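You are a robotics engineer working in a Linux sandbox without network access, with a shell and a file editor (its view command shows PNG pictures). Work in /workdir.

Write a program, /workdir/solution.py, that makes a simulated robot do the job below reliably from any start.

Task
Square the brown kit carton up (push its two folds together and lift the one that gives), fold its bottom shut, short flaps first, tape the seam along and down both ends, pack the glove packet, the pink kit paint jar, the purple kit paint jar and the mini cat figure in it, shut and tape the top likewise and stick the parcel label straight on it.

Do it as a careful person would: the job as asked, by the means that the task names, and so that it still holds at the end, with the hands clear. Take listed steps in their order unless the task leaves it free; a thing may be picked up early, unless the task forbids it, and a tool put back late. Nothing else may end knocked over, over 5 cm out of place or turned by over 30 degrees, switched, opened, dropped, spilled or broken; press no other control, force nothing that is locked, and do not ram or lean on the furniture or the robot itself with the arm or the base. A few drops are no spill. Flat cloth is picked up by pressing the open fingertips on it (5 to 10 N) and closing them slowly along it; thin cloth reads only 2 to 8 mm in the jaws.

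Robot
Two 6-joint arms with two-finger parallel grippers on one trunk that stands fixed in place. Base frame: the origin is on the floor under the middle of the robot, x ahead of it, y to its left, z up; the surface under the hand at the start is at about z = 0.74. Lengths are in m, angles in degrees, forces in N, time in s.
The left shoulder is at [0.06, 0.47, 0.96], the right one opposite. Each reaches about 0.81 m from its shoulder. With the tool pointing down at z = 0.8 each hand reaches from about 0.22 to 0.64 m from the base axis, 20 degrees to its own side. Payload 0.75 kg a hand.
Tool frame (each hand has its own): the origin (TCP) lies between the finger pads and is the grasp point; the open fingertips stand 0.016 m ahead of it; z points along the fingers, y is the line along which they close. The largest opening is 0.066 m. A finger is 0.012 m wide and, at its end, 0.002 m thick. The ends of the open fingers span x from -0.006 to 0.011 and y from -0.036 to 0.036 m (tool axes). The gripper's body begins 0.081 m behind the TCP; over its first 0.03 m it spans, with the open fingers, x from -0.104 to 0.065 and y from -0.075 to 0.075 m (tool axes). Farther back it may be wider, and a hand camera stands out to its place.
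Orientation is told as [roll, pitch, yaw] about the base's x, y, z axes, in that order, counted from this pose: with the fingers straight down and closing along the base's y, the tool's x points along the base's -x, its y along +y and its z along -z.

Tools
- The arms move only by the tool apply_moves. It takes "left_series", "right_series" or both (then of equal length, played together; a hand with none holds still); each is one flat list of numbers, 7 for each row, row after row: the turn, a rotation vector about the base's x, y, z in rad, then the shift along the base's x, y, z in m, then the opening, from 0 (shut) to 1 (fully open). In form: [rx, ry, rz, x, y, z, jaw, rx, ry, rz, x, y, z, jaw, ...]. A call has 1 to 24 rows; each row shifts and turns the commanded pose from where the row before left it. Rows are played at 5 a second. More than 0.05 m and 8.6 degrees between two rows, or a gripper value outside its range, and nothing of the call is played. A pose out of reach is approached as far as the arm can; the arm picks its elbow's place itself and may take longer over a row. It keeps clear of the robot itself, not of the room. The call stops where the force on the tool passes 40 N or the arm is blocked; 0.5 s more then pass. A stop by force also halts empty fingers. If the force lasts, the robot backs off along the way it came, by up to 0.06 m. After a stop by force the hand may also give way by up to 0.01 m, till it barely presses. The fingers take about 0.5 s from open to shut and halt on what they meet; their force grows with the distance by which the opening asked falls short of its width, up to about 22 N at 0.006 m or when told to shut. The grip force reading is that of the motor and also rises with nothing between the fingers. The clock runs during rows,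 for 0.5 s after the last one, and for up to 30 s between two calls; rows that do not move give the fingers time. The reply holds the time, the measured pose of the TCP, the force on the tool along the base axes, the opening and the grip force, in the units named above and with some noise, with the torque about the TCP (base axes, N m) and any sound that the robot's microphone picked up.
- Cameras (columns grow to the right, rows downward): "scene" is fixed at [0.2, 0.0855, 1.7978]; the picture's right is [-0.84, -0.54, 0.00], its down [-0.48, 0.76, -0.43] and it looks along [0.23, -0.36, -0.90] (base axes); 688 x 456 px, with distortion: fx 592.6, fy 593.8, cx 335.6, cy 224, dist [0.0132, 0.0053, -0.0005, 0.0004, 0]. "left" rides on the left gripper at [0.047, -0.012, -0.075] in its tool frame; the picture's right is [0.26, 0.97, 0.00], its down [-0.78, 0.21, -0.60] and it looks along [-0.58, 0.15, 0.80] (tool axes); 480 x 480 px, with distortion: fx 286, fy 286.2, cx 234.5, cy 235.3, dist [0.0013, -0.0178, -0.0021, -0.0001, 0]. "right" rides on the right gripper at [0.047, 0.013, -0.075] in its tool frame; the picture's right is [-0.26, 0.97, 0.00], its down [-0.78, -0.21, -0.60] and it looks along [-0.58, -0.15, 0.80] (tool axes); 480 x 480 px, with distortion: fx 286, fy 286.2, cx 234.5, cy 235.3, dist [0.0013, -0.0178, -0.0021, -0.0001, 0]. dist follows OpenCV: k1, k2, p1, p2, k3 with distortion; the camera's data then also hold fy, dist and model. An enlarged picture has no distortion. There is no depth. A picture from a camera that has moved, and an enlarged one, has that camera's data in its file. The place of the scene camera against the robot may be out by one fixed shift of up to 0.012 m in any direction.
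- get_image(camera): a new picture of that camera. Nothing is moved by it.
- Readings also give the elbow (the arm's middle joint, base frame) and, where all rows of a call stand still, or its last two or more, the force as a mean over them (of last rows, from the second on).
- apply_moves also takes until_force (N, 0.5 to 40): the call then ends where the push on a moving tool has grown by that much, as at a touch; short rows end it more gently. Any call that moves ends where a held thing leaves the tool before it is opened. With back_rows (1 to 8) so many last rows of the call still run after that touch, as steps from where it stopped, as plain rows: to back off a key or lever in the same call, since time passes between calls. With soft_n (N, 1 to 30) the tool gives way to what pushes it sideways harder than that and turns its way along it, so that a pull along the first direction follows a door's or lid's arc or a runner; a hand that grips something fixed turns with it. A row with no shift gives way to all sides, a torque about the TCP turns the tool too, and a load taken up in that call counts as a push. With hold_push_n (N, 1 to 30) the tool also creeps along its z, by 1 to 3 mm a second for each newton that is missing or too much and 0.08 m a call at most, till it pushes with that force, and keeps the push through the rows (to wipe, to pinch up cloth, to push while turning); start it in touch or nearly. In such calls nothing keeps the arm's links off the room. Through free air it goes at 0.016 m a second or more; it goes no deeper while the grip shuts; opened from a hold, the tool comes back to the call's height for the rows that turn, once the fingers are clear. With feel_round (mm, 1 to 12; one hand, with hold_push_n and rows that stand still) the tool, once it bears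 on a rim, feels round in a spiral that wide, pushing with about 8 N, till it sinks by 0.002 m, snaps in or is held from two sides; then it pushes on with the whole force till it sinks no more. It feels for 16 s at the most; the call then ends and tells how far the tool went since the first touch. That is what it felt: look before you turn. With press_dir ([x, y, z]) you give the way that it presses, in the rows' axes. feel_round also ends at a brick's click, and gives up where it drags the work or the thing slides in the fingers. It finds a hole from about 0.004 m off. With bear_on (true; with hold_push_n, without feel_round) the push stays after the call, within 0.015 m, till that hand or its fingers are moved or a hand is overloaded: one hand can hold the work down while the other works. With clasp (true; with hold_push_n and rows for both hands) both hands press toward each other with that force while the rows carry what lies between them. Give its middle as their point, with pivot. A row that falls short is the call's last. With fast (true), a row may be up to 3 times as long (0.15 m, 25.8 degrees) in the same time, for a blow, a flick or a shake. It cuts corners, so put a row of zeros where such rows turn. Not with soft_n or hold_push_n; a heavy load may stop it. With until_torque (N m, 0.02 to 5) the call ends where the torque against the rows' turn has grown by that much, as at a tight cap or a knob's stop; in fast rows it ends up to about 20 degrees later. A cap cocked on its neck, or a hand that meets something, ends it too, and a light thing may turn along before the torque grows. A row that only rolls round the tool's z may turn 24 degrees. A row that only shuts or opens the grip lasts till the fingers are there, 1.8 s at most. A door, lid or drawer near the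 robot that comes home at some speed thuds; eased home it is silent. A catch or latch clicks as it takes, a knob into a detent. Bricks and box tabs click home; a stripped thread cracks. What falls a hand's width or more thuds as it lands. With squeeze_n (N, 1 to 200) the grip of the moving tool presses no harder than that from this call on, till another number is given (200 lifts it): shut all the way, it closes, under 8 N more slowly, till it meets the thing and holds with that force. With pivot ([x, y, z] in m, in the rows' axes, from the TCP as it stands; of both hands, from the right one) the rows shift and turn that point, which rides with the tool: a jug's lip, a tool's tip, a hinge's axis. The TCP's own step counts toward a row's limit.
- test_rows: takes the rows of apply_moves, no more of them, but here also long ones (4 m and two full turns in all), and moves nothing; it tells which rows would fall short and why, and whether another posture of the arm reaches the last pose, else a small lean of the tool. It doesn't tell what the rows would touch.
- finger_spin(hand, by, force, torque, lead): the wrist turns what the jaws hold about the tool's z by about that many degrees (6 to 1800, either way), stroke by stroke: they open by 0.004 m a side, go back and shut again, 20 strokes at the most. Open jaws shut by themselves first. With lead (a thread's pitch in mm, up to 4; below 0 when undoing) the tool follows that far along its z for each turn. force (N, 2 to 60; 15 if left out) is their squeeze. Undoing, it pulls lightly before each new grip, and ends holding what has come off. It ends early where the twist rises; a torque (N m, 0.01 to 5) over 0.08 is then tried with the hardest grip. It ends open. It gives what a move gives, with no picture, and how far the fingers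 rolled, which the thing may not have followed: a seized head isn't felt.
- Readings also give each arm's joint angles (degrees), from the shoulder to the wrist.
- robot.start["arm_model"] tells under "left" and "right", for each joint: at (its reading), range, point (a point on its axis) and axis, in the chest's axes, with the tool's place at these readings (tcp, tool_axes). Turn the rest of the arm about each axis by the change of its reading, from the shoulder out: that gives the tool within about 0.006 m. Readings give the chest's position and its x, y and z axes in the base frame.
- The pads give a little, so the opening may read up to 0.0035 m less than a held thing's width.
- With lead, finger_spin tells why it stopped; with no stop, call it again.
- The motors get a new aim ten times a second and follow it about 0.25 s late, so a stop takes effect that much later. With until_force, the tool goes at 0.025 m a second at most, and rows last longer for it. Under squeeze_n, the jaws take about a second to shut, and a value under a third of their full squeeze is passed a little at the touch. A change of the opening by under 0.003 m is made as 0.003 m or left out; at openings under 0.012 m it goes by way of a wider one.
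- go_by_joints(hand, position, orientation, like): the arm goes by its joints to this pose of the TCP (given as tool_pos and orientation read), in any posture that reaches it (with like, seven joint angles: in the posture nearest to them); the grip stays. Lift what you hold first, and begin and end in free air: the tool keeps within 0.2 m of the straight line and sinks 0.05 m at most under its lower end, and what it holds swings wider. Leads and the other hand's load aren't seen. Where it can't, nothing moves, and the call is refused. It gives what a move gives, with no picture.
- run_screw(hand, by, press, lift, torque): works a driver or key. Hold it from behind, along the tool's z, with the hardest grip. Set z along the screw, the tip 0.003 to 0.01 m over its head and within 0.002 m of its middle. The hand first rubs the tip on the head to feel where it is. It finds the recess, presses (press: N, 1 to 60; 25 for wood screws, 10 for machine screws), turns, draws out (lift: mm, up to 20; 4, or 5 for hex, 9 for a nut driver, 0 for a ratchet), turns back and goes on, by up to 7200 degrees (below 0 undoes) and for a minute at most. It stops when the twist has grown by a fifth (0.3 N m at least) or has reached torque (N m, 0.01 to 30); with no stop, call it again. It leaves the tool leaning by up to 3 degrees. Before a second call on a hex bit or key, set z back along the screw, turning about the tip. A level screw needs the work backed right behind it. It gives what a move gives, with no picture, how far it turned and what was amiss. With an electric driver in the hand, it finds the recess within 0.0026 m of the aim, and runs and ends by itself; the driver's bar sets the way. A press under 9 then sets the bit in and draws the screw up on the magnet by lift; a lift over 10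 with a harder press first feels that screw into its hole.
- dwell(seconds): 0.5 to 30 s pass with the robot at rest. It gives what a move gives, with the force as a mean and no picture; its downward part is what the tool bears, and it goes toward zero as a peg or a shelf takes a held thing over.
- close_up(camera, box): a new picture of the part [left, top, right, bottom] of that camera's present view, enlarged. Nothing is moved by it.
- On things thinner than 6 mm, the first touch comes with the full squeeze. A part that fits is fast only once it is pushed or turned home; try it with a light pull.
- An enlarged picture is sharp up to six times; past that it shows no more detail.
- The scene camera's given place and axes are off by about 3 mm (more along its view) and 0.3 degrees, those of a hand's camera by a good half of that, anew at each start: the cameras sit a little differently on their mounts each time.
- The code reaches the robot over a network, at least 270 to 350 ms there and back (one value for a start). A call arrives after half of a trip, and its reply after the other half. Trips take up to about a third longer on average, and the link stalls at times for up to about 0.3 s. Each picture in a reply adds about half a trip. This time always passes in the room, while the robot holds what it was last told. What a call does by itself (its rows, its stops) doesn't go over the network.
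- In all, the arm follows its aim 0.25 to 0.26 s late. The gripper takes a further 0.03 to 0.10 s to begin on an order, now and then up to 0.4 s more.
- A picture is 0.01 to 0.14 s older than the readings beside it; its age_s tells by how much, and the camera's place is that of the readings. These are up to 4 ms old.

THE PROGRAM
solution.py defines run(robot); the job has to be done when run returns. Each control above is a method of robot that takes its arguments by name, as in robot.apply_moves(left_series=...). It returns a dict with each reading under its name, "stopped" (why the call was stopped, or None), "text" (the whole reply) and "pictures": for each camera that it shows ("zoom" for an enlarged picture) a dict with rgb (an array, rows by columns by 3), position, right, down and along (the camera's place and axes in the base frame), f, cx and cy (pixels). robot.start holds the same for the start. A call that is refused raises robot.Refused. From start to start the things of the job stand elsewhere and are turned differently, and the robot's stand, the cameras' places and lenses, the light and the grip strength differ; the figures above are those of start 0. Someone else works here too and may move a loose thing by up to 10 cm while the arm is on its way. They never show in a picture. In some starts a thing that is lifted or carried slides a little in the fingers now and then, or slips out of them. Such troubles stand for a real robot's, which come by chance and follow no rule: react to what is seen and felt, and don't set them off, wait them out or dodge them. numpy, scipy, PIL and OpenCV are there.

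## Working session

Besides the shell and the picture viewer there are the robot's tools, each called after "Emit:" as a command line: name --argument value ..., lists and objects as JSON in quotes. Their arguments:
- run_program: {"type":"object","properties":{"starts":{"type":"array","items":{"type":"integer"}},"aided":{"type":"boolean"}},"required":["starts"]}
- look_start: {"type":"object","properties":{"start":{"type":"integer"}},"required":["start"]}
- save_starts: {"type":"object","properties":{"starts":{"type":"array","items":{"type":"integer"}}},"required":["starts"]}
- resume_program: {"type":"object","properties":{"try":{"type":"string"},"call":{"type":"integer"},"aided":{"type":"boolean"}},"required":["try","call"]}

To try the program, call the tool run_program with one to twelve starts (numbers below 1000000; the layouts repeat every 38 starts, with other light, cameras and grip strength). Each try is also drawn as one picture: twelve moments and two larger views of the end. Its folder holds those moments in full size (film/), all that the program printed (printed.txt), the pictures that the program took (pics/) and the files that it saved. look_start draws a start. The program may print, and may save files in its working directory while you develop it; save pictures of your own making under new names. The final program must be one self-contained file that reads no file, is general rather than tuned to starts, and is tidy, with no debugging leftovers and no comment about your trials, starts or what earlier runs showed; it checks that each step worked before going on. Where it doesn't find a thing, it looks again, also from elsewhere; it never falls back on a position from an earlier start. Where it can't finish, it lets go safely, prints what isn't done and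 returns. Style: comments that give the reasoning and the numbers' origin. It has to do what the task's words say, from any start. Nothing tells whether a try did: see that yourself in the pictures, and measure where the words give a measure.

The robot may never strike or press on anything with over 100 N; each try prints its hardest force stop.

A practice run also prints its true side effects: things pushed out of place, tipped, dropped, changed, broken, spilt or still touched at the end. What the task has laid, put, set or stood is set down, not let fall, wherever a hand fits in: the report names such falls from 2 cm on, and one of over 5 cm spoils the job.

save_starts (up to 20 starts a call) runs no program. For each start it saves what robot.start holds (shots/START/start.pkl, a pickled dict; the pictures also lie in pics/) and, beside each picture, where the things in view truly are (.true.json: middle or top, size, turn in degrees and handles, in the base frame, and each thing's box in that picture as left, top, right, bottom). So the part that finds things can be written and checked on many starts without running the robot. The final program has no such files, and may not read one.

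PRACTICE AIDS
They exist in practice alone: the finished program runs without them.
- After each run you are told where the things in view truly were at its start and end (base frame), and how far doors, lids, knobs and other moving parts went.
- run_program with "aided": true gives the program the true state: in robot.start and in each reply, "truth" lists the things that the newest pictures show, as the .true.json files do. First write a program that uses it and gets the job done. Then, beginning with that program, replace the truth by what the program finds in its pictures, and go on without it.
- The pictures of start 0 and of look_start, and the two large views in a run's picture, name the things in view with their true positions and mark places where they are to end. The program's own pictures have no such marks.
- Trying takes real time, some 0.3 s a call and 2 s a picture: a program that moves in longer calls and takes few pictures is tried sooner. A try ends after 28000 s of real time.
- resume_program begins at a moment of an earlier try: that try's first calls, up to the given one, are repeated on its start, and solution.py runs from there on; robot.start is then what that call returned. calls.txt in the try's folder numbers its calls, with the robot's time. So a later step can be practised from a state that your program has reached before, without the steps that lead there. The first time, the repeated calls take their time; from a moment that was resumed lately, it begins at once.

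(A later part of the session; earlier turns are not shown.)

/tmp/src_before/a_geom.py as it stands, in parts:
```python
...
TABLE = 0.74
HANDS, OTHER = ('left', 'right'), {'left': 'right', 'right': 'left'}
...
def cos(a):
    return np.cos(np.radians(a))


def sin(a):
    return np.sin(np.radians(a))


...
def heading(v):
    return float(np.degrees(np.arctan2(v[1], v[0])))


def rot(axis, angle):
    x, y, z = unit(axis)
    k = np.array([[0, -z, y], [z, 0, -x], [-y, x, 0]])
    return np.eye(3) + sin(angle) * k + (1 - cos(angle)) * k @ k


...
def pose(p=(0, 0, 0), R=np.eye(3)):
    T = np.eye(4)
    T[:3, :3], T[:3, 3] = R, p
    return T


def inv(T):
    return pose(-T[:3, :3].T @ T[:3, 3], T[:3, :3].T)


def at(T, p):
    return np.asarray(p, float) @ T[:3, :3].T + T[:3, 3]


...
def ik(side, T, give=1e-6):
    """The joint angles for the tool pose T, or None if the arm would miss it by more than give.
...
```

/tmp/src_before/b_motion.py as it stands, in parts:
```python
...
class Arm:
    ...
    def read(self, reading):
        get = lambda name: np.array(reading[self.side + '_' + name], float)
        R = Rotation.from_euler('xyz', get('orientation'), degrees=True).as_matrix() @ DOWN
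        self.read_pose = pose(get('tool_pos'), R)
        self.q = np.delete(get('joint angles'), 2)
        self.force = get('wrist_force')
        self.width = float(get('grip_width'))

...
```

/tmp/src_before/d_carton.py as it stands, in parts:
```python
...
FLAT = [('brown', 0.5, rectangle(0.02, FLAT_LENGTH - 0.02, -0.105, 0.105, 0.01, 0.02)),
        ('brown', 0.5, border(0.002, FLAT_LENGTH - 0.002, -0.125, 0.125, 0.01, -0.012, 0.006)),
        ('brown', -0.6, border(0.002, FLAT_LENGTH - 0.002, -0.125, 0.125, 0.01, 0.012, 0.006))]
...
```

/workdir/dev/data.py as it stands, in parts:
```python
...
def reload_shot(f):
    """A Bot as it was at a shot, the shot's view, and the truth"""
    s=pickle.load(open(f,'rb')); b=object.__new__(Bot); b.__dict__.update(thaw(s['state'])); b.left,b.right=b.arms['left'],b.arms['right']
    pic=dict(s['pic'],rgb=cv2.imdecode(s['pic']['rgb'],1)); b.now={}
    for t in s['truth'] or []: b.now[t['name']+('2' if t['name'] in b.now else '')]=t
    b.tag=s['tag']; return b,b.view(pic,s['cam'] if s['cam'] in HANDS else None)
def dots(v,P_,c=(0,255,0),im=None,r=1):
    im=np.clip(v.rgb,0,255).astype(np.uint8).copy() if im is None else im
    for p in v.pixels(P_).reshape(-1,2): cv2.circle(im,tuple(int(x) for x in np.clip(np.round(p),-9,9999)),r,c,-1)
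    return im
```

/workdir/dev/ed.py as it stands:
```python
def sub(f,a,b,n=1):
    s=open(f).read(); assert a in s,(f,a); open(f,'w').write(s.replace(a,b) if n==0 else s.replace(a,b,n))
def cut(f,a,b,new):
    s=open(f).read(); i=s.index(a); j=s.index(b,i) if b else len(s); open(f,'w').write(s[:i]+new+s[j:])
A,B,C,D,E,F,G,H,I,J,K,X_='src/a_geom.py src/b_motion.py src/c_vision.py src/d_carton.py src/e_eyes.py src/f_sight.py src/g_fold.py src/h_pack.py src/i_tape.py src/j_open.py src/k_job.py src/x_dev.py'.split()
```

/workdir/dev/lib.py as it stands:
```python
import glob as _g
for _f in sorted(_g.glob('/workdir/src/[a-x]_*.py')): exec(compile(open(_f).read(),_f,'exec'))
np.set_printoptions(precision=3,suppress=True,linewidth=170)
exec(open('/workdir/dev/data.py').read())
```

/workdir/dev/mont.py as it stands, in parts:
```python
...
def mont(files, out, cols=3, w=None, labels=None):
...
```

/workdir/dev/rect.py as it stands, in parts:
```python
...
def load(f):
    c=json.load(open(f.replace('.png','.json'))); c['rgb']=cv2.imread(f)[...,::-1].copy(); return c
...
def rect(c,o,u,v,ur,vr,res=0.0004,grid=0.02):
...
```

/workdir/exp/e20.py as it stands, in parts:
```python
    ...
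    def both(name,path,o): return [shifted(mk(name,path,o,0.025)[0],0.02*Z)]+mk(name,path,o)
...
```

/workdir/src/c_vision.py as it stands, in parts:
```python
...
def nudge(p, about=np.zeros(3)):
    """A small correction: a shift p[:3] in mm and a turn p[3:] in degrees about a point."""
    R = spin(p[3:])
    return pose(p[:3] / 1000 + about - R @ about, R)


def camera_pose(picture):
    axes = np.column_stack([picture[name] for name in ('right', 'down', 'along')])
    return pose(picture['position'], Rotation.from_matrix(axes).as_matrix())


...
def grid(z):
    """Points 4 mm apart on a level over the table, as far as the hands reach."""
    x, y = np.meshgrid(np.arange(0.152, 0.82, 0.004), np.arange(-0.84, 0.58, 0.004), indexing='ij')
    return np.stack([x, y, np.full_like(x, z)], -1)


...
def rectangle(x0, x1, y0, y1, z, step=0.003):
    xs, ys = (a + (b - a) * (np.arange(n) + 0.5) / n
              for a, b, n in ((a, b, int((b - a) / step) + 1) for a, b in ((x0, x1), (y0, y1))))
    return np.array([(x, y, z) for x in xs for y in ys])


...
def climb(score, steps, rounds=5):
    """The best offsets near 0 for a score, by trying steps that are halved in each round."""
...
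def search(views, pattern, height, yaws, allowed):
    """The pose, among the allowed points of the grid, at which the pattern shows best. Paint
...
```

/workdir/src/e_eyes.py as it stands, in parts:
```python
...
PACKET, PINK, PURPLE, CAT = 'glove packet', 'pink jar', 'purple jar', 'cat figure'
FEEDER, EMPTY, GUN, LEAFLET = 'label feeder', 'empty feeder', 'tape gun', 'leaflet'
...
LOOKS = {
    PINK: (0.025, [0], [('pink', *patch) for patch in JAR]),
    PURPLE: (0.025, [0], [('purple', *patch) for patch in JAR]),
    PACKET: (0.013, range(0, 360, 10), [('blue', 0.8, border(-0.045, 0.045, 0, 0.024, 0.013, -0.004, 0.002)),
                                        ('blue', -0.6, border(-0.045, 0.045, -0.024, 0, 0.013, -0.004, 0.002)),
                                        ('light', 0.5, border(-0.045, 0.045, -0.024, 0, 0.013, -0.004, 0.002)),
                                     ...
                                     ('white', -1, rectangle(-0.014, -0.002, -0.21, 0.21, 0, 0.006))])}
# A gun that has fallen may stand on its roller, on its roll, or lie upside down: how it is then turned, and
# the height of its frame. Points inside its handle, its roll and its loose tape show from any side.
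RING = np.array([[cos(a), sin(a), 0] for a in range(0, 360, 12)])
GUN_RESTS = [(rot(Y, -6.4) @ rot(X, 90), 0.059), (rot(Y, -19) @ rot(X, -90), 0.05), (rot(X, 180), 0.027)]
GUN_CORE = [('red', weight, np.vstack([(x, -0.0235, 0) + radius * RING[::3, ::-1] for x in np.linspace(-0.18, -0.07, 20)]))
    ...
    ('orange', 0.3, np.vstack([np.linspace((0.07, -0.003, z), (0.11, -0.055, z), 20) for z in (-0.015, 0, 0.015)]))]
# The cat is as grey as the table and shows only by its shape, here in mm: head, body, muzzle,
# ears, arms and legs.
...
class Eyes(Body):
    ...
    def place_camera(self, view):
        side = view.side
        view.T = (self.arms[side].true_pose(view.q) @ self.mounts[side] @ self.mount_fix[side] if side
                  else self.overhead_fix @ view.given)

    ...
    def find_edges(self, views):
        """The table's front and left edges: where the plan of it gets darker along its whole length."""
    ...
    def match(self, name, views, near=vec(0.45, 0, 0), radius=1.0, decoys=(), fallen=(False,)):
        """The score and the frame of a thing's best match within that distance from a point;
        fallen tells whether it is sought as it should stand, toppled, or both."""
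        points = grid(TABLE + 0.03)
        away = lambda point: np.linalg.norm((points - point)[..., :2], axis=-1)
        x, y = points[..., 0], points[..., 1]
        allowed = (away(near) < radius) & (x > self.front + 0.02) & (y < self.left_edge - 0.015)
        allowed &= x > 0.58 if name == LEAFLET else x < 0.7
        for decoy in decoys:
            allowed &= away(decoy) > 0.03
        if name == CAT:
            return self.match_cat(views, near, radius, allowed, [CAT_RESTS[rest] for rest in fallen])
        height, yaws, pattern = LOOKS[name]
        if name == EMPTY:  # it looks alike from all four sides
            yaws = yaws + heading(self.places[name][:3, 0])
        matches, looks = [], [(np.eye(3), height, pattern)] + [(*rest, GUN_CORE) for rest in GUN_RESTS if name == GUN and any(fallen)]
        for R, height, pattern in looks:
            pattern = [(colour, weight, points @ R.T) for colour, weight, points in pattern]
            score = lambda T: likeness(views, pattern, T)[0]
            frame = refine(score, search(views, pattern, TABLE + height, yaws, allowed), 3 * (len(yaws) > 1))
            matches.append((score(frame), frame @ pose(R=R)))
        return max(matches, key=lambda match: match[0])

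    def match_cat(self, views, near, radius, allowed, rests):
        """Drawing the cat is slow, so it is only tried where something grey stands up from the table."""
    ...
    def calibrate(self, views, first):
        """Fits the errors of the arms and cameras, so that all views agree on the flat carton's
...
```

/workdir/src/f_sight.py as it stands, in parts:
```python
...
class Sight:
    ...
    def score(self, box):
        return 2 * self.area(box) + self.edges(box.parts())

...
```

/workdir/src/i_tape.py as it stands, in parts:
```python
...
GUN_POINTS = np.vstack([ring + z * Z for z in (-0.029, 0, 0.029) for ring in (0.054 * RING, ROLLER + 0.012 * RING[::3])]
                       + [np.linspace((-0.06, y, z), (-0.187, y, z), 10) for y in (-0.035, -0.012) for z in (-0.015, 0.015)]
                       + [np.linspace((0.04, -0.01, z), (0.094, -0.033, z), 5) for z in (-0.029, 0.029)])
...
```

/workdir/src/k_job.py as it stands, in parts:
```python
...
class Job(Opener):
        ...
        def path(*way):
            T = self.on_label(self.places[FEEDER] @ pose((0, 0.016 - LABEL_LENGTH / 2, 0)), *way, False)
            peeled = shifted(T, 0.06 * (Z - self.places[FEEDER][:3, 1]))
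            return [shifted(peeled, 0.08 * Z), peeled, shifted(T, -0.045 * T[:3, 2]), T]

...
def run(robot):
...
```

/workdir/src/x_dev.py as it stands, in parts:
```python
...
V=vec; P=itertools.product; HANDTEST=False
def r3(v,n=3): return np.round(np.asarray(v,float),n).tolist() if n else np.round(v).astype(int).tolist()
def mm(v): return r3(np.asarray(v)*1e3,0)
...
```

```bash
cd /workdir && cat > dev/offline.py <<'EOF'
"""State and views of a tidy run, from its saved pictures."""
exec(open('/workdir/dev/lib.py').read())
def picture(f):
    p={k:np.array(v) if isinstance(v,list) else v for k,v in json.load(open(f[:-3]+'json')).items()}; p['rgb']=cv2.imread(f)[...,::-1].copy(); return p
def tidy_run(run):
    fs=sorted(glob.glob(f'/workdir/runs/{run}/pics/*.png'),key=lambda f:int(f.split('/')[-1].split('_')[0])); start=int(run.split('start')[1])
    st=pickle.load(open(f'/workdir/shots/{start}/start.pkl','rb'))
    class R: pass
    R.start=st; b=Bot(R)
    def view(f):
        cam=f.split('_')[-1][:-4]; p=picture(f)
        for h in HANDS: b.arms[h].q=b.arms[h].aim=ik(h,b.homes[h]); b.arms[h].width=0.066
        if cam in HANDS: b.arms[cam].q=ik(cam,camera_pose(p)@inv(b.mounts[cam]),0.01)
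        return b.view(p,cam if cam in HANDS else None)
    num=lambda f:int(f.split('/')[-1].split('_')[0])
    S=[f for f in fs if 0<num(f)<=52][:18]; last=max(i for i,f in enumerate(S) if 'right' in f); views=[view(f) for f in S[:last+1]]
    flat=search(views[:1]*3+views,FLAT,TABLE,range(-150,-29,5),grid(0)[...,0]<0.66); assert b.calibrate(views[1:],flat)
    b.place_camera(views[0]); b.find_edges(views)
    for name in (LEAFLET,FEEDER,GUN,PINK,PURPLE,PACKET,CAT): b.places[name]=b.match(name,views)[1]
    return b,lambda n:view(next(f for f in fs if num(f)==n))
EOF
ls shots | tr '\n' ' '; sed -n 10,60p src/c_vision.py
```

```text
0 1 10 11 12 13 14 15 16 17 18 19 2 20 21 22 220 221 222 223 224 225 226 227 228 229 23 230 231 24 25 26 27 28 29 3 30 31 32 33 34 35 36 37 39 4 5 52 6 7 70 8 9 def camera_pose(picture):
    axes = np.column_stack([picture[name] for name in ('right', 'down', 'along')])
    return pose(picture['position'], Rotation.from_matrix(axes).as_matrix())


class View:
    """A picture freed of distortion, with the camera's pose as the robot gave it."""

    def __init__(self, picture):
        f = picture['f']
        self.K = np.array([[f, 0, picture['cx']], [0, picture.get('fy', f), picture['cy']], [0, 0, 1]])
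        rgb = np.asarray(picture['rgb'], np.uint8)
        if picture.get('dist') is not None:
            rgb = cv2.undistort(rgb, self.K, np.array(picture['dist'], float))
        self.rgb = rgb
        self.given = self.T = camera_pose(picture)
        self.side = self.q = None  # the hand that carries the camera, and its arm's joint angles
        self.free = np.ones(rgb.shape[:2], np.float32)  # 0 where the robot hides the room
        self.colours = self.light = self.scale = None
        self.tints = {}

    def pixels(self, points, T=None):
        local = at(inv(self.T if T is None else T), points)
        return (local[..., :2] / np.maximum(local[..., 2:], 0.005)) * np.diag(self.K)[:2] + self.K[:2, 2]

    def rays(self, pixels):
        xy = (np.asarray(pixels, float) - self.K[:2, 2]) / np.diag(self.K)[:2]
        return np.concatenate([xy, np.ones(xy.shape[:-1] + (1,))], -1) @ self.T[:3, :3].T

    def on_level(self, pixels, z):
        rays = self.rays(pixels)
        return self.T[:3, 3] + rays * ((z - self.T[2, 3]) / rays[..., 2:])

    def hide(self, points, margin=6):
        """Marks the convex hull of these points as hidden."""
        hull = cv2.convexHull(np.clip(self.pixels(points), -3000, 3000).astype(np.int32))
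        cv2.fillConvexPoly(self.free, hull, 0)
        cv2.polylines(self.free, [hull], True, 0, 2 * margin)

    def hide_balls(self, points, radius):
        depths = at(inv(self.T), points)[:, 2]
        for pixel, depth in zip(np.clip(self.pixels(points), -3000, 3000).astype(int).tolist(), depths):
            if depth > radius + 0.01:
                cv2.circle(self.free, pixel, int(self.K[0, 0] * radius / depth) + 1, 0, -1)

    def look_up(self, image, points):
        """The image's values at these points, and how well each is seen, from 0 to 1."""
        pixels = self.pixels(points)
        return sample(image, pixels), sample(self.free, pixels)

    def balance(self):
```

Emit:
save_starts --starts '[270,277,278]'

```text
shots/270: start.pkl, pics/000_scene.true.json, pics/000_right.true.json, pics/000_left.true.json
shots/277: start.pkl, pics/000_scene.true.json, pics/000_right.true.json, pics/000_left.true.json
shots/278: start.pkl, pics/000_scene.true.json, pics/000_right.true.json, pics/000_left.true.json
```

```bash
cd /workdir && cp -r src old/src_133 && python3 - <<'EOF'
exec(open('dev/ed.py').read())
sub(E,"""# A gun that has fallen may stand on its roller, on its roll, or lie upside down: how it is then turned, and
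# the height of its frame. Points inside its handle, its roll and its loose tape show from any side.""",
"""# A gun that has fallen may stand on its roller, on its roll or on both, or lie upside down: how it is then turned,
# and the height of its frame. Points inside its handle, its roll and its loose tape show from any side.""")
sub(E,"(rot(Y, -19) @ rot(X, -90), 0.05), (rot(X, 180), 0.027)]","(rot(Y, -19) @ rot(X, -90), 0.05), (rot(Y, 50) @ rot(X, -90), 0.053),\n             (rot(X, 180), 0.027)]")
sub(E,"""            matches.append((score(frame), frame @ pose(R=R)))
        return max(matches, key=lambda match: match[0])

    def match_cat""","""            if len(looks) > 1 and len(views) > 2:  # it may also lean on something
                leaning = frame @ nudge(climb(lambda p: score(frame @ nudge(p)), [8] * 6, 3))
                frame = leaning if leaning[2, 2] < cos(12) and score(leaning) > 1.1 * score(frame) else frame
            matches.append((score(frame), frame @ pose(R=R)))
        return max(matches, key=lambda match: match[0])

    def match_cat""")
EOF
cat > dev/guneval.py <<'EOF'
exec(open('/workdir/dev/offline.py').read())
HP=V(-0.130,-0.0266,0)
def one(b,views,near,tag,t=None):
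    t0=time.time(); sc,K=b.match(GUN,views,near,0.2,fallen=(False,True)); e=''
    if t: e=f"true tilt {t['tilt']} handle err {mm(at(K,HP)-at(b.gauge,V(*t['handles'][0])))}"
    print(tag,f'{sc:.2f}',mm(K[:3,3]),round(heading(K[:3,0])),r3(K[2,:3],2),e,f'{time.time()-t0:.1f}s',flush=True); return K
if sys.argv[1]=='278':
    b,view=tidy_run('133_start278'); ims=[]
    for ns,near in (((399,401,403,406,408),(0.52,-0.25)),((414,416,418),(0.55,-0.28)),((425,427,429,434,436),(0.6,-0.3)),((439,441,443,445,447),(0.6,-0.3)),((637,639,641,643,645),(0.6,-0.3))):
        vs=[view(n) for n in ns]; K=one(b,vs,V(*near,0.77),str(ns[0]))
        ims+=[dots(v,at(K,GUN_POINTS),r=2)[:456,:] for v in vs[:3]]
    mont(ims,6,300)
else:
    S=pickle.load(open('v/gunsets.pkl','rb')); seen=set()
    for d,fs,t in S[int(sys.argv[1])::2]:
        key=(d,tuple(t['centre']))
        if key in seen: continue
        seen.add(key); bv=[reload_shot(f) for f in fs]; b=bv[0][0]
        one(b,[v for _,v in bv],b.places[GUN][:3,3],os.path.basename(d)+' '+os.path.basename(fs[0])[5:9],t)
EOF
export OMP_NUM_THREADS=1; (python3 dev/guneval.py 0 > v/e0.txt &  python3 dev/guneval.py 1 > v/e1.txt; wait); sort v/e0.txt v/e1.txt; python3 dev/guneval.py 278
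```

```text
120_start12 0202 0.83 [584, -253, 769] 93 [0.0, 0.0, 1.0] true tilt 6 handle err [5, 0, -1] 4.9s
120_start12 0254 0.81 [507, -232, 769] 119 [0.0, 0.0, 1.0] true tilt 1 handle err [5, 1, -11] 4.9s
120_start18 0355 0.81 [493, -240, 769] 79 [0.0, 0.0, 1.0] true tilt 0 handle err [9, 0, -13] 4.8s
120_start2 0184 0.72 [359, -108, 769] -150 [0.0, 0.0, 1.0] true tilt 2 handle err [-3, 10, -9] 4.9s
120_start20 0103 0.41 [593, -300, 793] -20 [-0.77, -0.64, 0.0] true tilt 179 handle err [-52, -143, 143] 4.5s
120_start20 0120 0.53 [557, -209, 767] -90 [0.0, 0.0, -1.0] true tilt 179 handle err [-3, 57, 0] 4.9s
120_start21 0121 0.71 [390, -217, 769] 169 [0.0, 0.0, 1.0] true tilt 2 handle err [5, 10, -14] 5.0s
120_start21 0183 0.78 [424, -309, 769] 115 [0.0, 0.0, 1.0] true tilt 1 handle err [8, -2, -12] 4.9s
120_start21 0235 0.77 [425, -309, 769] 125 [0.0, 0.0, 1.0] true tilt 1 handle err [9, 3, -12] 4.9s
120_start26 0218 0.76 [359, -159, 769] -159 [0.0, 0.0, 1.0] true tilt 2 handle err [2, 5, -8] 4.8s
120_start5 0333 0.85 [475, -303, 769] 137 [0.0, 0.0, 1.0] true tilt 2 handle err [6, 1, -8] 4.9s
120_start5 0434 0.80 [431, -258, 769] 163 [0.0, 0.0, 1.0] true tilt 0 handle err [5, 3, -13] 4.8s
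120_start7 0240 0.83 [503, -188, 769] 113 [0.0, 0.0, 1.0] true tilt 2 handle err [13, 7, -14] 4.7s
120_start9 0135 0.84 [445, -311, 769] 113 [0.0, 0.0, 1.0] true tilt 2 handle err [7, 0, -9] 4.7s
120_start9 0180 0.76 [411, -211, 769] 169 [0.0, 0.0, 1.0] true tilt 0 handle err [4, 2, -13] 4.8s
122_start30 0551 0.91 [461, -433, 769] 112 [0.0, 0.0, 1.0] true tilt 0 handle err [2, 2, 0] 4.6s
122_start30 1042 0.90 [458, -745, 769] 75 [0.0, 0.0, 1.0] true tilt 0 handle err [2, -1, 0] 4.8s
126_start14 0137 0.34 [416, -548, 799] -10 [0.11, 0.99, 0.0] true tilt 176 handle err [-65, 2, -4] 4.7s
126_start14 0154 0.38 [482, -520, 767] 14 [0.0, 0.0, -1.0] true tilt 176 handle err [-8, 4, 5] 4.8s
126_start220 0060 0.45 [498, -537, 775] 14 [-0.06, 0.67, -0.74] true tilt 174 handle err [5, 4, 0] 4.8s
126_start220 0085 0.89 [481, -566, 769] -6 [0.0, 0.0, 1.0] true tilt 0 handle err [2, 1, 0] 4.8s
126_start220 0146 0.68 [506, -577, 793] 30 [-0.77, -0.64, 0.0] true tilt 90 handle err [4, 7, 2] 4.6s
126_start220 0161 0.44 [447, -473, 767] -10 [0.0, 0.0, -1.0] true tilt 180 handle err [-9, 8, -3] 4.8s
126_start225 0059 0.42 [427, -535, 799] -6 [0.11, 0.99, 0.0] true tilt 174 handle err [-43, -3, -3] 4.6s
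126_start225 0076 0.38 [463, -505, 767] 11 [0.0, 0.0, -1.0] true tilt 174 handle err [-7, 0, 6] 4.7s
126_start225 0101 0.88 [481, -566, 769] -5 [0.0, 0.0, 1.0] true tilt 0 handle err [0, -1, 0] 4.7s
126_start225 0156 0.72 [504, -584, 793] 25 [-0.77, -0.64, 0.0] true tilt 90 handle err [4, 1, 2] 4.6s
126_start225 0173 0.41 [447, -456, 767] -16 [0.0, 0.0, -1.0] true tilt 176 handle err [-15, 7, 6] 4.6s
126_start225 0198 0.88 [487, -566, 769] -5 [0.0, 0.0, 1.0] true tilt 0 handle err [0, 0, 0] 4.7s
126_start26 0070 0.46 [482, -529, 779] 15 [0.0, 0.41, -0.91] true tilt 176 handle err [-4, 1, 7] 4.8s
126_start26 0095 0.89 [480, -563, 769] -5 [0.0, 0.0, 1.0] true tilt 0 handle err [0, -2, 0] 4.7s
126_start26 0153 0.91 [478, -523, 769] 27 [0.0, 0.0, 1.0] true tilt 0 handle err [1, -2, 0] 4.8s
126_start26 0183 0.67 [509, -584, 793] 22 [-0.77, -0.64, 0.0] true tilt 90 handle err [149, 75, 138] 4.7s
126_start26 0198 0.85 [393, -653, 817] 62 [0.62, 0.78, 0.0] true tilt 90 handle err [-6, -9, -57] 4.7s
126_start26 0212 0.72 [486, -652, 790] 42 [0.33, -0.95, 0.0] true tilt 90 handle err [-5, -4, 1] 4.7s
126_start26 0229 0.75 [550, -716, 790] 40 [0.33, -0.95, 0.0] true tilt 90 handle err [-3, -2, 1] 4.9s
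126_start26 0245 0.60 [638, -832, 769] 180 [0.0, 0.0, 1.0] true tilt 0 handle err [238, 103, 0] 4.4s
126_start4 0058 0.41 [430, -537, 799] -7 [0.11, 0.99, 0.0] true tilt 176 handle err [-49, -4, -3] 4.6s
126_start4 0075 0.46 [431, -533, 797] -5 [0.14, 0.87, -0.47] true tilt 176 handle err [-39, -3, -5] 4.3s
126_start4 0100 0.89 [481, -567, 769] -6 [0.0, 0.0, 1.0] true tilt 0 handle err [-1, -2, 0] 4.3s
126_start4 0153 0.62 [429, -599, 790] 17 [0.33, -0.95, 0.0] true tilt 90 handle err [15, 7, 1] 4.4s
126_start4 0168 0.74 [422, -669, 790] -3 [0.33, -0.95, 0.0] true tilt 90 handle err [-3, -4, 1] 4.3s
126_start4 0183 0.74 [412, -738, 790] -19 [0.33, -0.95, 0.0] true tilt 90 handle err [-4, -4, 1] 4.5s
126_start4 0198 0.71 [387, -797, 790] -34 [0.33, -0.95, 0.0] true tilt 90 handle err [-4, -3, 1] 4.5s
126_start4 0213 0.62 [356, -841, 790] -48 [0.33, -0.95, 0.0] true tilt 90 handle err [1, 2, 1] 4.5s
126_start4 0228 0.63 [281, -827, 772] -65 [0.45, -0.87, 0.21] true tilt 90 handle err [-25, 54, -35] 4.5s
126_start4 0243 0.56 [314, -847, 799] -60 [0.11, 0.99, 0.0] true tilt 90 handle err [-14, 21, -14] 4.4s
126_start4 0257 0.77 [382, -828, 845] -49 [0.35, 0.93, -0.07] true tilt 90 handle err [6, -4, 3] 4.5s
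126_start4 0271 0.50 [325, -842, 799] -58 [0.11, 0.99, 0.0] true tilt 90 handle err [-17, 22, -14] 4.4s
126_start4 0286 0.69 [387, -842, 805] -54 [0.35, -0.66, -0.67] true tilt 90 handle err [1, -3, 6] 4.3s
126_start4 0301 0.71 [456, -789, 790] -41 [0.33, -0.95, 0.0] true tilt 90 handle err [3, 3, 1] 4.6s
126_start4 0317 0.60 [418, -833, 790] -47 [0.33, -0.95, 0.0] true tilt 90 handle err [-2, -3, 1] 4.5s
126_start4 0331 0.52 [354, -842, 790] -63 [0.33, -0.95, 0.0] true tilt 90 handle err [-17, 30, 1] 4.6s
126_start4 0345 0.41 [260, -831, 773] -79 [0.56, -0.77, 0.31] true tilt 90 handle err [-37, 67, -51] 4.6s
126_start4 0393 0.34 [293, -821, 793] -71 [-0.77, -0.64, 0.0] true tilt 90 handle err [8, 19, 138] 4.7s
126_start7 0138 0.42 [485, -527, 767] 20 [0.0, 0.0, -1.0] true tilt 174 handle err [-6, 0, -1] 4.4s
126_start7 0163 0.90 [480, -567, 769] -6 [0.0, 0.0, 1.0] true tilt 0 handle err [2, -3, 0] 4.6s
129_start246 0996 0.94 [524, -503, 769] 34 [0.0, 0.0, 1.0] true tilt 0 handle err [2, -2, 0] 4.5s
130_start262 0543 0.95 [547, -656, 769] -36 [0.0, 0.0, 1.0] true tilt 0 handle err [-4, -4, 0] 4.5s
130_start268 0800 0.92 [540, -554, 769] 36 [0.0, 0.0, 1.0] true tilt 0 handle err [1, -3, 0] 4.6s
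399 0.79 [576, -300, 790] 73 [0.33, -0.95, 0.0]  4.3s
414 0.75 [651, -329, 790] 54 [0.33, -0.95, 0.0]  4.1s
425 0.67 [681, -350, 769] 51 [0.0, 0.0, 1.0]  4.4s
439 0.72 [682, -347, 769] 52 [0.0, 0.0, 1.0]  4.5s
637 0.70 [681, -349, 769] 52 [0.0, 0.0, 1.0]  4.8s
```

View /workdir/v/a.png

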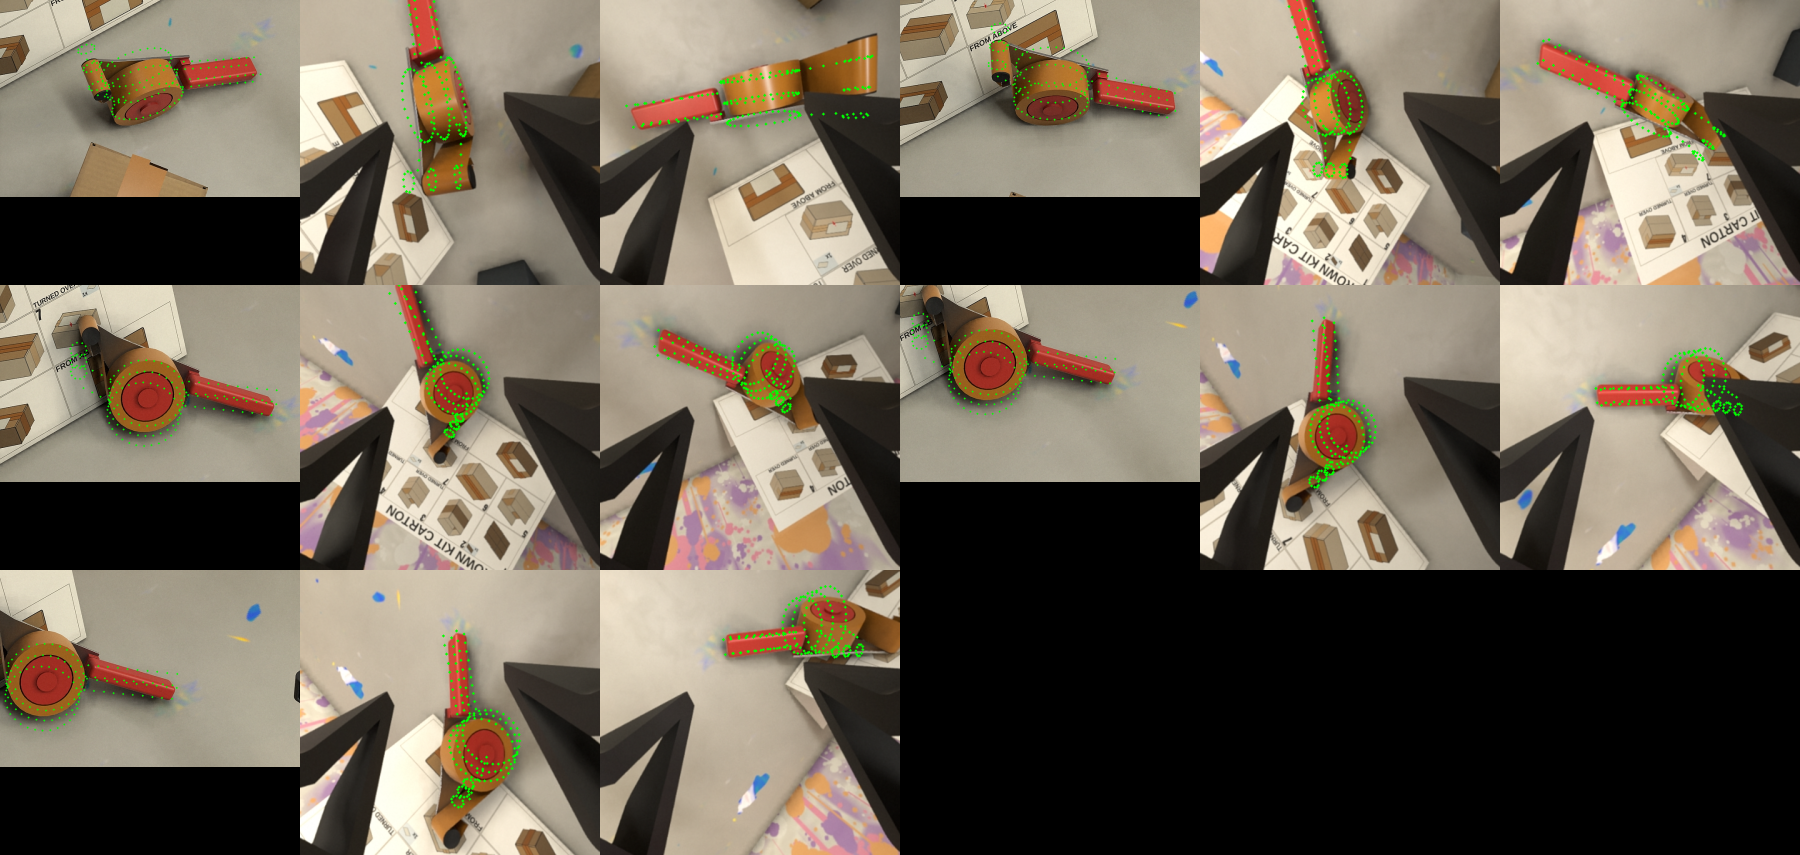

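```bash
cd /workdir && cat > /tmp/u.py <<'EOF'
exec(open('/workdir/dev/offline.py').read())
S=pickle.load(open('v/gunsets.pkl','rb')); ims=[]; seen=set()
for d,fs,t in S:
    if t['tilt']<170 or (d,tuple(t['centre'])) in seen: continue
    seen.add((d,tuple(t['centre'])))
    b,v=reload_shot(fs[0]); c=at(b.gauge,V(*t['centre'])); h=at(b.gauge,V(*t['handles'][0]))
    R=rot(Z,t['yaw']+heading(b.gauge[:3,0]))@rot(X,180); K=pose(c+R@V(.0365,.009,0),R)
    im=rect(v,K,-0.027,0.2,400,v.rgb.astype(np.float32))[0]
    for k in range(0,400,50): im[k,::4]=(0,255,0); im[::4,k]=(0,255,0)
    ims.append(im)
mont(ims[:12],4,400)
EOF
OMP_NUM_THREADS=1 python3 /tmp/u.py
```

```text
(no output)
```

View /workdir/v/a.png

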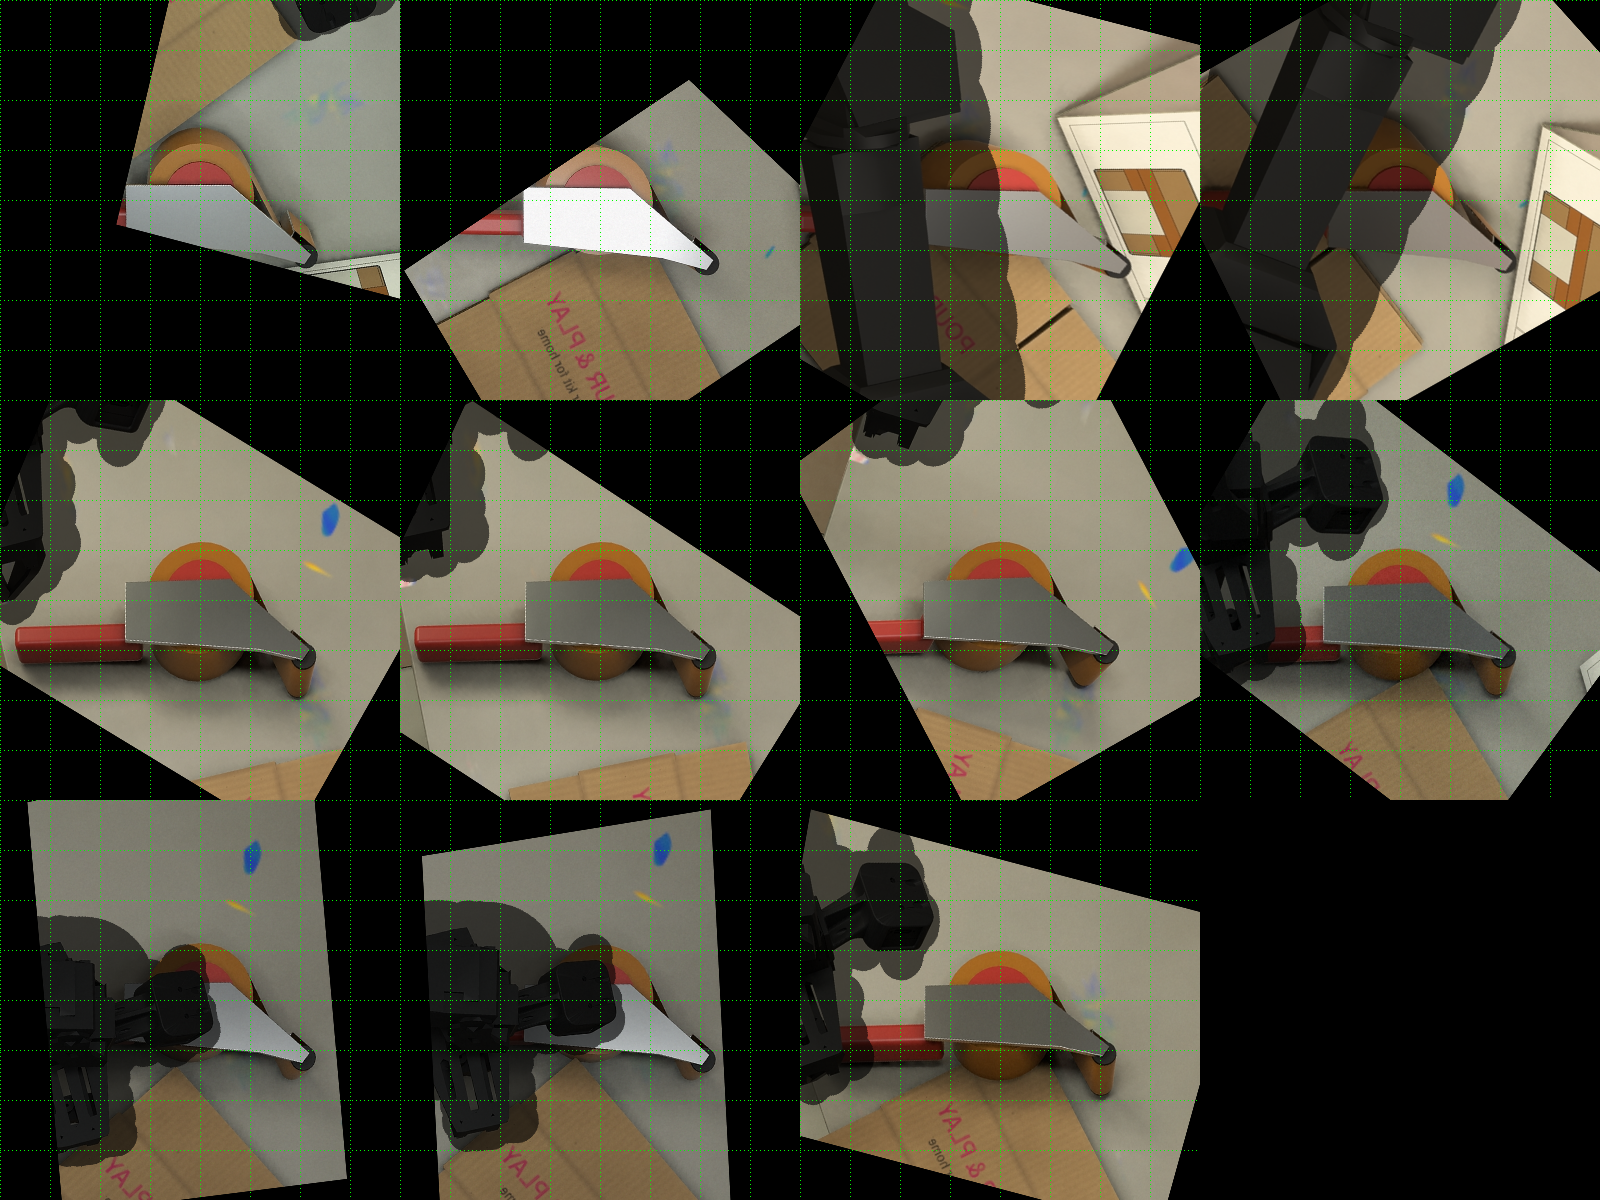

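```bash
cd /workdir && python3 - <<'EOF'
exec(open('dev/ed.py').read())
sub(E,"""            if len(looks) > 1 and len(views) > 2:  # it may also lean on something
                leaning = frame @ nudge(climb(lambda p: score(frame @ nudge(p)), [8] * 6, 3))
                frame = leaning if leaning[2, 2] < cos(12) and score(leaning) > 1.1 * score(frame) else frame
""","")
s=open(E).read()
a=s.index("# A gun that has fallen may stand"); b=s.index("# The cat is as grey")
s=s[:a]+'''# A gun that has fallen may stand on its roller, on its roll or on both. Points inside its handle, its roll and
# its loose tape show from any side then. Upside down, its grey plate covers the roll up to y = 0.016.
RING = np.array([[cos(a), sin(a), 0] for a in range(0, 360, 12)])
GUN_CORE = [('red', weight, np.vstack([(x, -0.0235, 0) + radius * RING[::3, ::-1] for x in np.linspace(-0.18, -0.07, 20)]))
            for weight, radius in ((0.5, 0.009), (-0.4, 0.025))] + [
    ('orange', 0.3, 0.046 * RING),
    ('orange', 0.3, np.vstack([np.linspace((0.07, -0.003, z), (0.11, -0.055, z), 20) for z in (-0.015, 0, 0.015)]))]
GUN_BACK = [(colour, 0.3, points[points[:, 1] > 0.02] * (1, 1, -1)) for colour, _, points in LOOKS[GUN][2][:2]] + LOOKS[GUN][2][2:] + [
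    (colour, -0.3, rectangle(-0.06, 0.04, -0.03, 0.012, -0.028, 0.006)) for colour in ('red', 'orange')]
# How it is turned in each of these rests, the height of its frame, and its pattern.
GUN_RESTS = [(rot(Y, -6.4) @ rot(X, 90), 0.059, GUN_CORE), (rot(Y, -19) @ rot(X, -90), 0.05, GUN_CORE),
             (rot(Y, 50) @ rot(X, -90), 0.053, GUN_CORE), (rot(X, 180), 0.027, GUN_BACK)]
'''+s[b:]
s=s.replace("[(*rest, GUN_CORE) for rest in GUN_RESTS if name == GUN and any(fallen)]","GUN_RESTS * (name == GUN and any(fallen))")
open(E,'w').write(s)
EOF
export OMP_NUM_THREADS=1; (python3 dev/guneval.py 0 > v/e0.txt &  python3 dev/guneval.py 1 > v/e1.txt; wait); sort v/e0.txt v/e1.txt | grep -v "tilt [0-6] " | cut -c1-115;  sort v/e0.txt v/e1.txt | grep "tilt [0-6] " | grep -v "0.0, 0.0, 1.0"
```

```text
120_start20 0103 0.60 [606, -265, 767] -75 [0.0, 0.0, -1.0] true tilt 179 handle err [13, 3, 0] 5.1s
120_start20 0120 0.80 [608, -266, 767] -72 [0.0, 0.0, -1.0] true tilt 179 handle err [6, 2, 0] 5.1s
126_start14 0137 0.71 [489, -523, 767] 12 [0.0, 0.0, -1.0] true tilt 176 handle err [-1, 4, 5] 5.3s
126_start14 0154 0.76 [489, -523, 767] 12 [0.0, 0.0, -1.0] true tilt 176 handle err [-1, 4, 5] 5.1s
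126_start220 0060 0.72 [496, -524, 767] 22 [0.0, 0.0, -1.0] true tilt 174 handle err [4, 5, 2] 5.2s
126_start220 0146 0.68 [506, -577, 793] 30 [-0.77, -0.64, 0.0] true tilt 90 handle err [4, 7, 2] 5.1s
126_start220 0161 0.80 [459, -474, 767] -9 [0.0, 0.0, -1.0] true tilt 180 handle err [2, 5, -3] 5.1s
126_start225 0059 0.73 [479, -514, 767] 15 [0.0, 0.0, -1.0] true tilt 174 handle err [1, -2, 6] 5.4s
126_start225 0076 0.73 [472, -503, 767] 12 [0.0, 0.0, -1.0] true tilt 174 handle err [3, -1, 6] 5.2s
126_start225 0156 0.72 [504, -584, 793] 25 [-0.77, -0.64, 0.0] true tilt 90 handle err [4, 1, 2] 5.1s
126_start225 0173 0.69 [460, -465, 767] -17 [0.0, 0.0, -1.0] true tilt 176 handle err [0, 1, 6] 5.4s
126_start26 0070 0.85 [484, -529, 767] 16 [0.0, 0.0, -1.0] true tilt 176 handle err [-2, 1, 6] 5.4s
126_start26 0183 0.67 [509, -584, 793] 22 [-0.77, -0.64, 0.0] true tilt 90 handle err [149, 75, 138] 5.0s
126_start26 0198 0.78 [410, -607, 790] 65 [0.33, -0.95, 0.0] true tilt 90 handle err [-5, -7, 1] 5.2s
126_start26 0212 0.72 [486, -652, 790] 42 [0.33, -0.95, 0.0] true tilt 90 handle err [-5, -4, 1] 5.0s
126_start26 0229 0.75 [550, -716, 790] 40 [0.33, -0.95, 0.0] true tilt 90 handle err [-3, -2, 1] 5.1s
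126_start4 0058 0.75 [486, -512, 767] 15 [0.0, 0.0, -1.0] true tilt 176 handle err [0, -2, 6] 5.3s
126_start4 0075 0.83 [478, -505, 767] 12 [0.0, 0.0, -1.0] true tilt 176 handle err [-1, 1, 6] 5.1s
126_start4 0153 0.62 [429, -599, 790] 17 [0.33, -0.95, 0.0] true tilt 90 handle err [15, 7, 1] 5.2s
126_start4 0168 0.74 [422, -669, 790] -3 [0.33, -0.95, 0.0] true tilt 90 handle err [-3, -4, 1] 5.3s
126_start4 0183 0.74 [412, -738, 790] -19 [0.33, -0.95, 0.0] true tilt 90 handle err [-4, -4, 1] 5.0s
126_start4 0198 0.71 [387, -797, 790] -34 [0.33, -0.95, 0.0] true tilt 90 handle err [-4, -3, 1] 5.1s
126_start4 0213 0.62 [356, -841, 790] -48 [0.33, -0.95, 0.0] true tilt 90 handle err [1, 2, 1] 4.9s
126_start4 0228 0.52 [292, -844, 799] -58 [0.11, 0.99, 0.0] true tilt 90 handle err [-20, 31, -14] 5.2s
126_start4 0243 0.56 [314, -847, 799] -60 [0.11, 0.99, 0.0] true tilt 90 handle err [-14, 21, -14] 5.0s
126_start4 0257 0.73 [385, -836, 790] -52 [0.33, -0.95, 0.0] true tilt 90 handle err [0, 4, 1] 5.2s
126_start4 0271 0.50 [325, -842, 799] -58 [0.11, 0.99, 0.0] true tilt 90 handle err [-17, 22, -14] 5.0s
126_start4 0286 0.57 [390, -827, 799] -57 [0.11, 0.99, 0.0] true tilt 90 handle err [-5, 3, -14] 5.3s
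126_start4 0301 0.71 [456, -789, 790] -41 [0.33, -0.95, 0.0] true tilt 90 handle err [3, 3, 1] 5.0s
126_start4 0317 0.60 [418, -833, 790] -47 [0.33, -0.95, 0.0] true tilt 90 handle err [-2, -3, 1] 5.2s
126_start4 0331 0.52 [354, -842, 790] -63 [0.33, -0.95, 0.0] true tilt 90 handle err [-17, 30, 1] 5.0s
126_start4 0345 0.29 [245, -827, 767] 108 [0.0, 0.0, -1.0] true tilt 90 handle err [-4, -178, -5] 5.3s
126_start4 0393 0.34 [293, -821, 793] -71 [-0.77, -0.64, 0.0] true tilt 90 handle err [8, 19, 138] 5.1s
126_start7 0138 0.85 [491, -530, 767] 18 [0.0, 0.0, -1.0] true tilt 174 handle err [0, 2, -1] 5.2s
```

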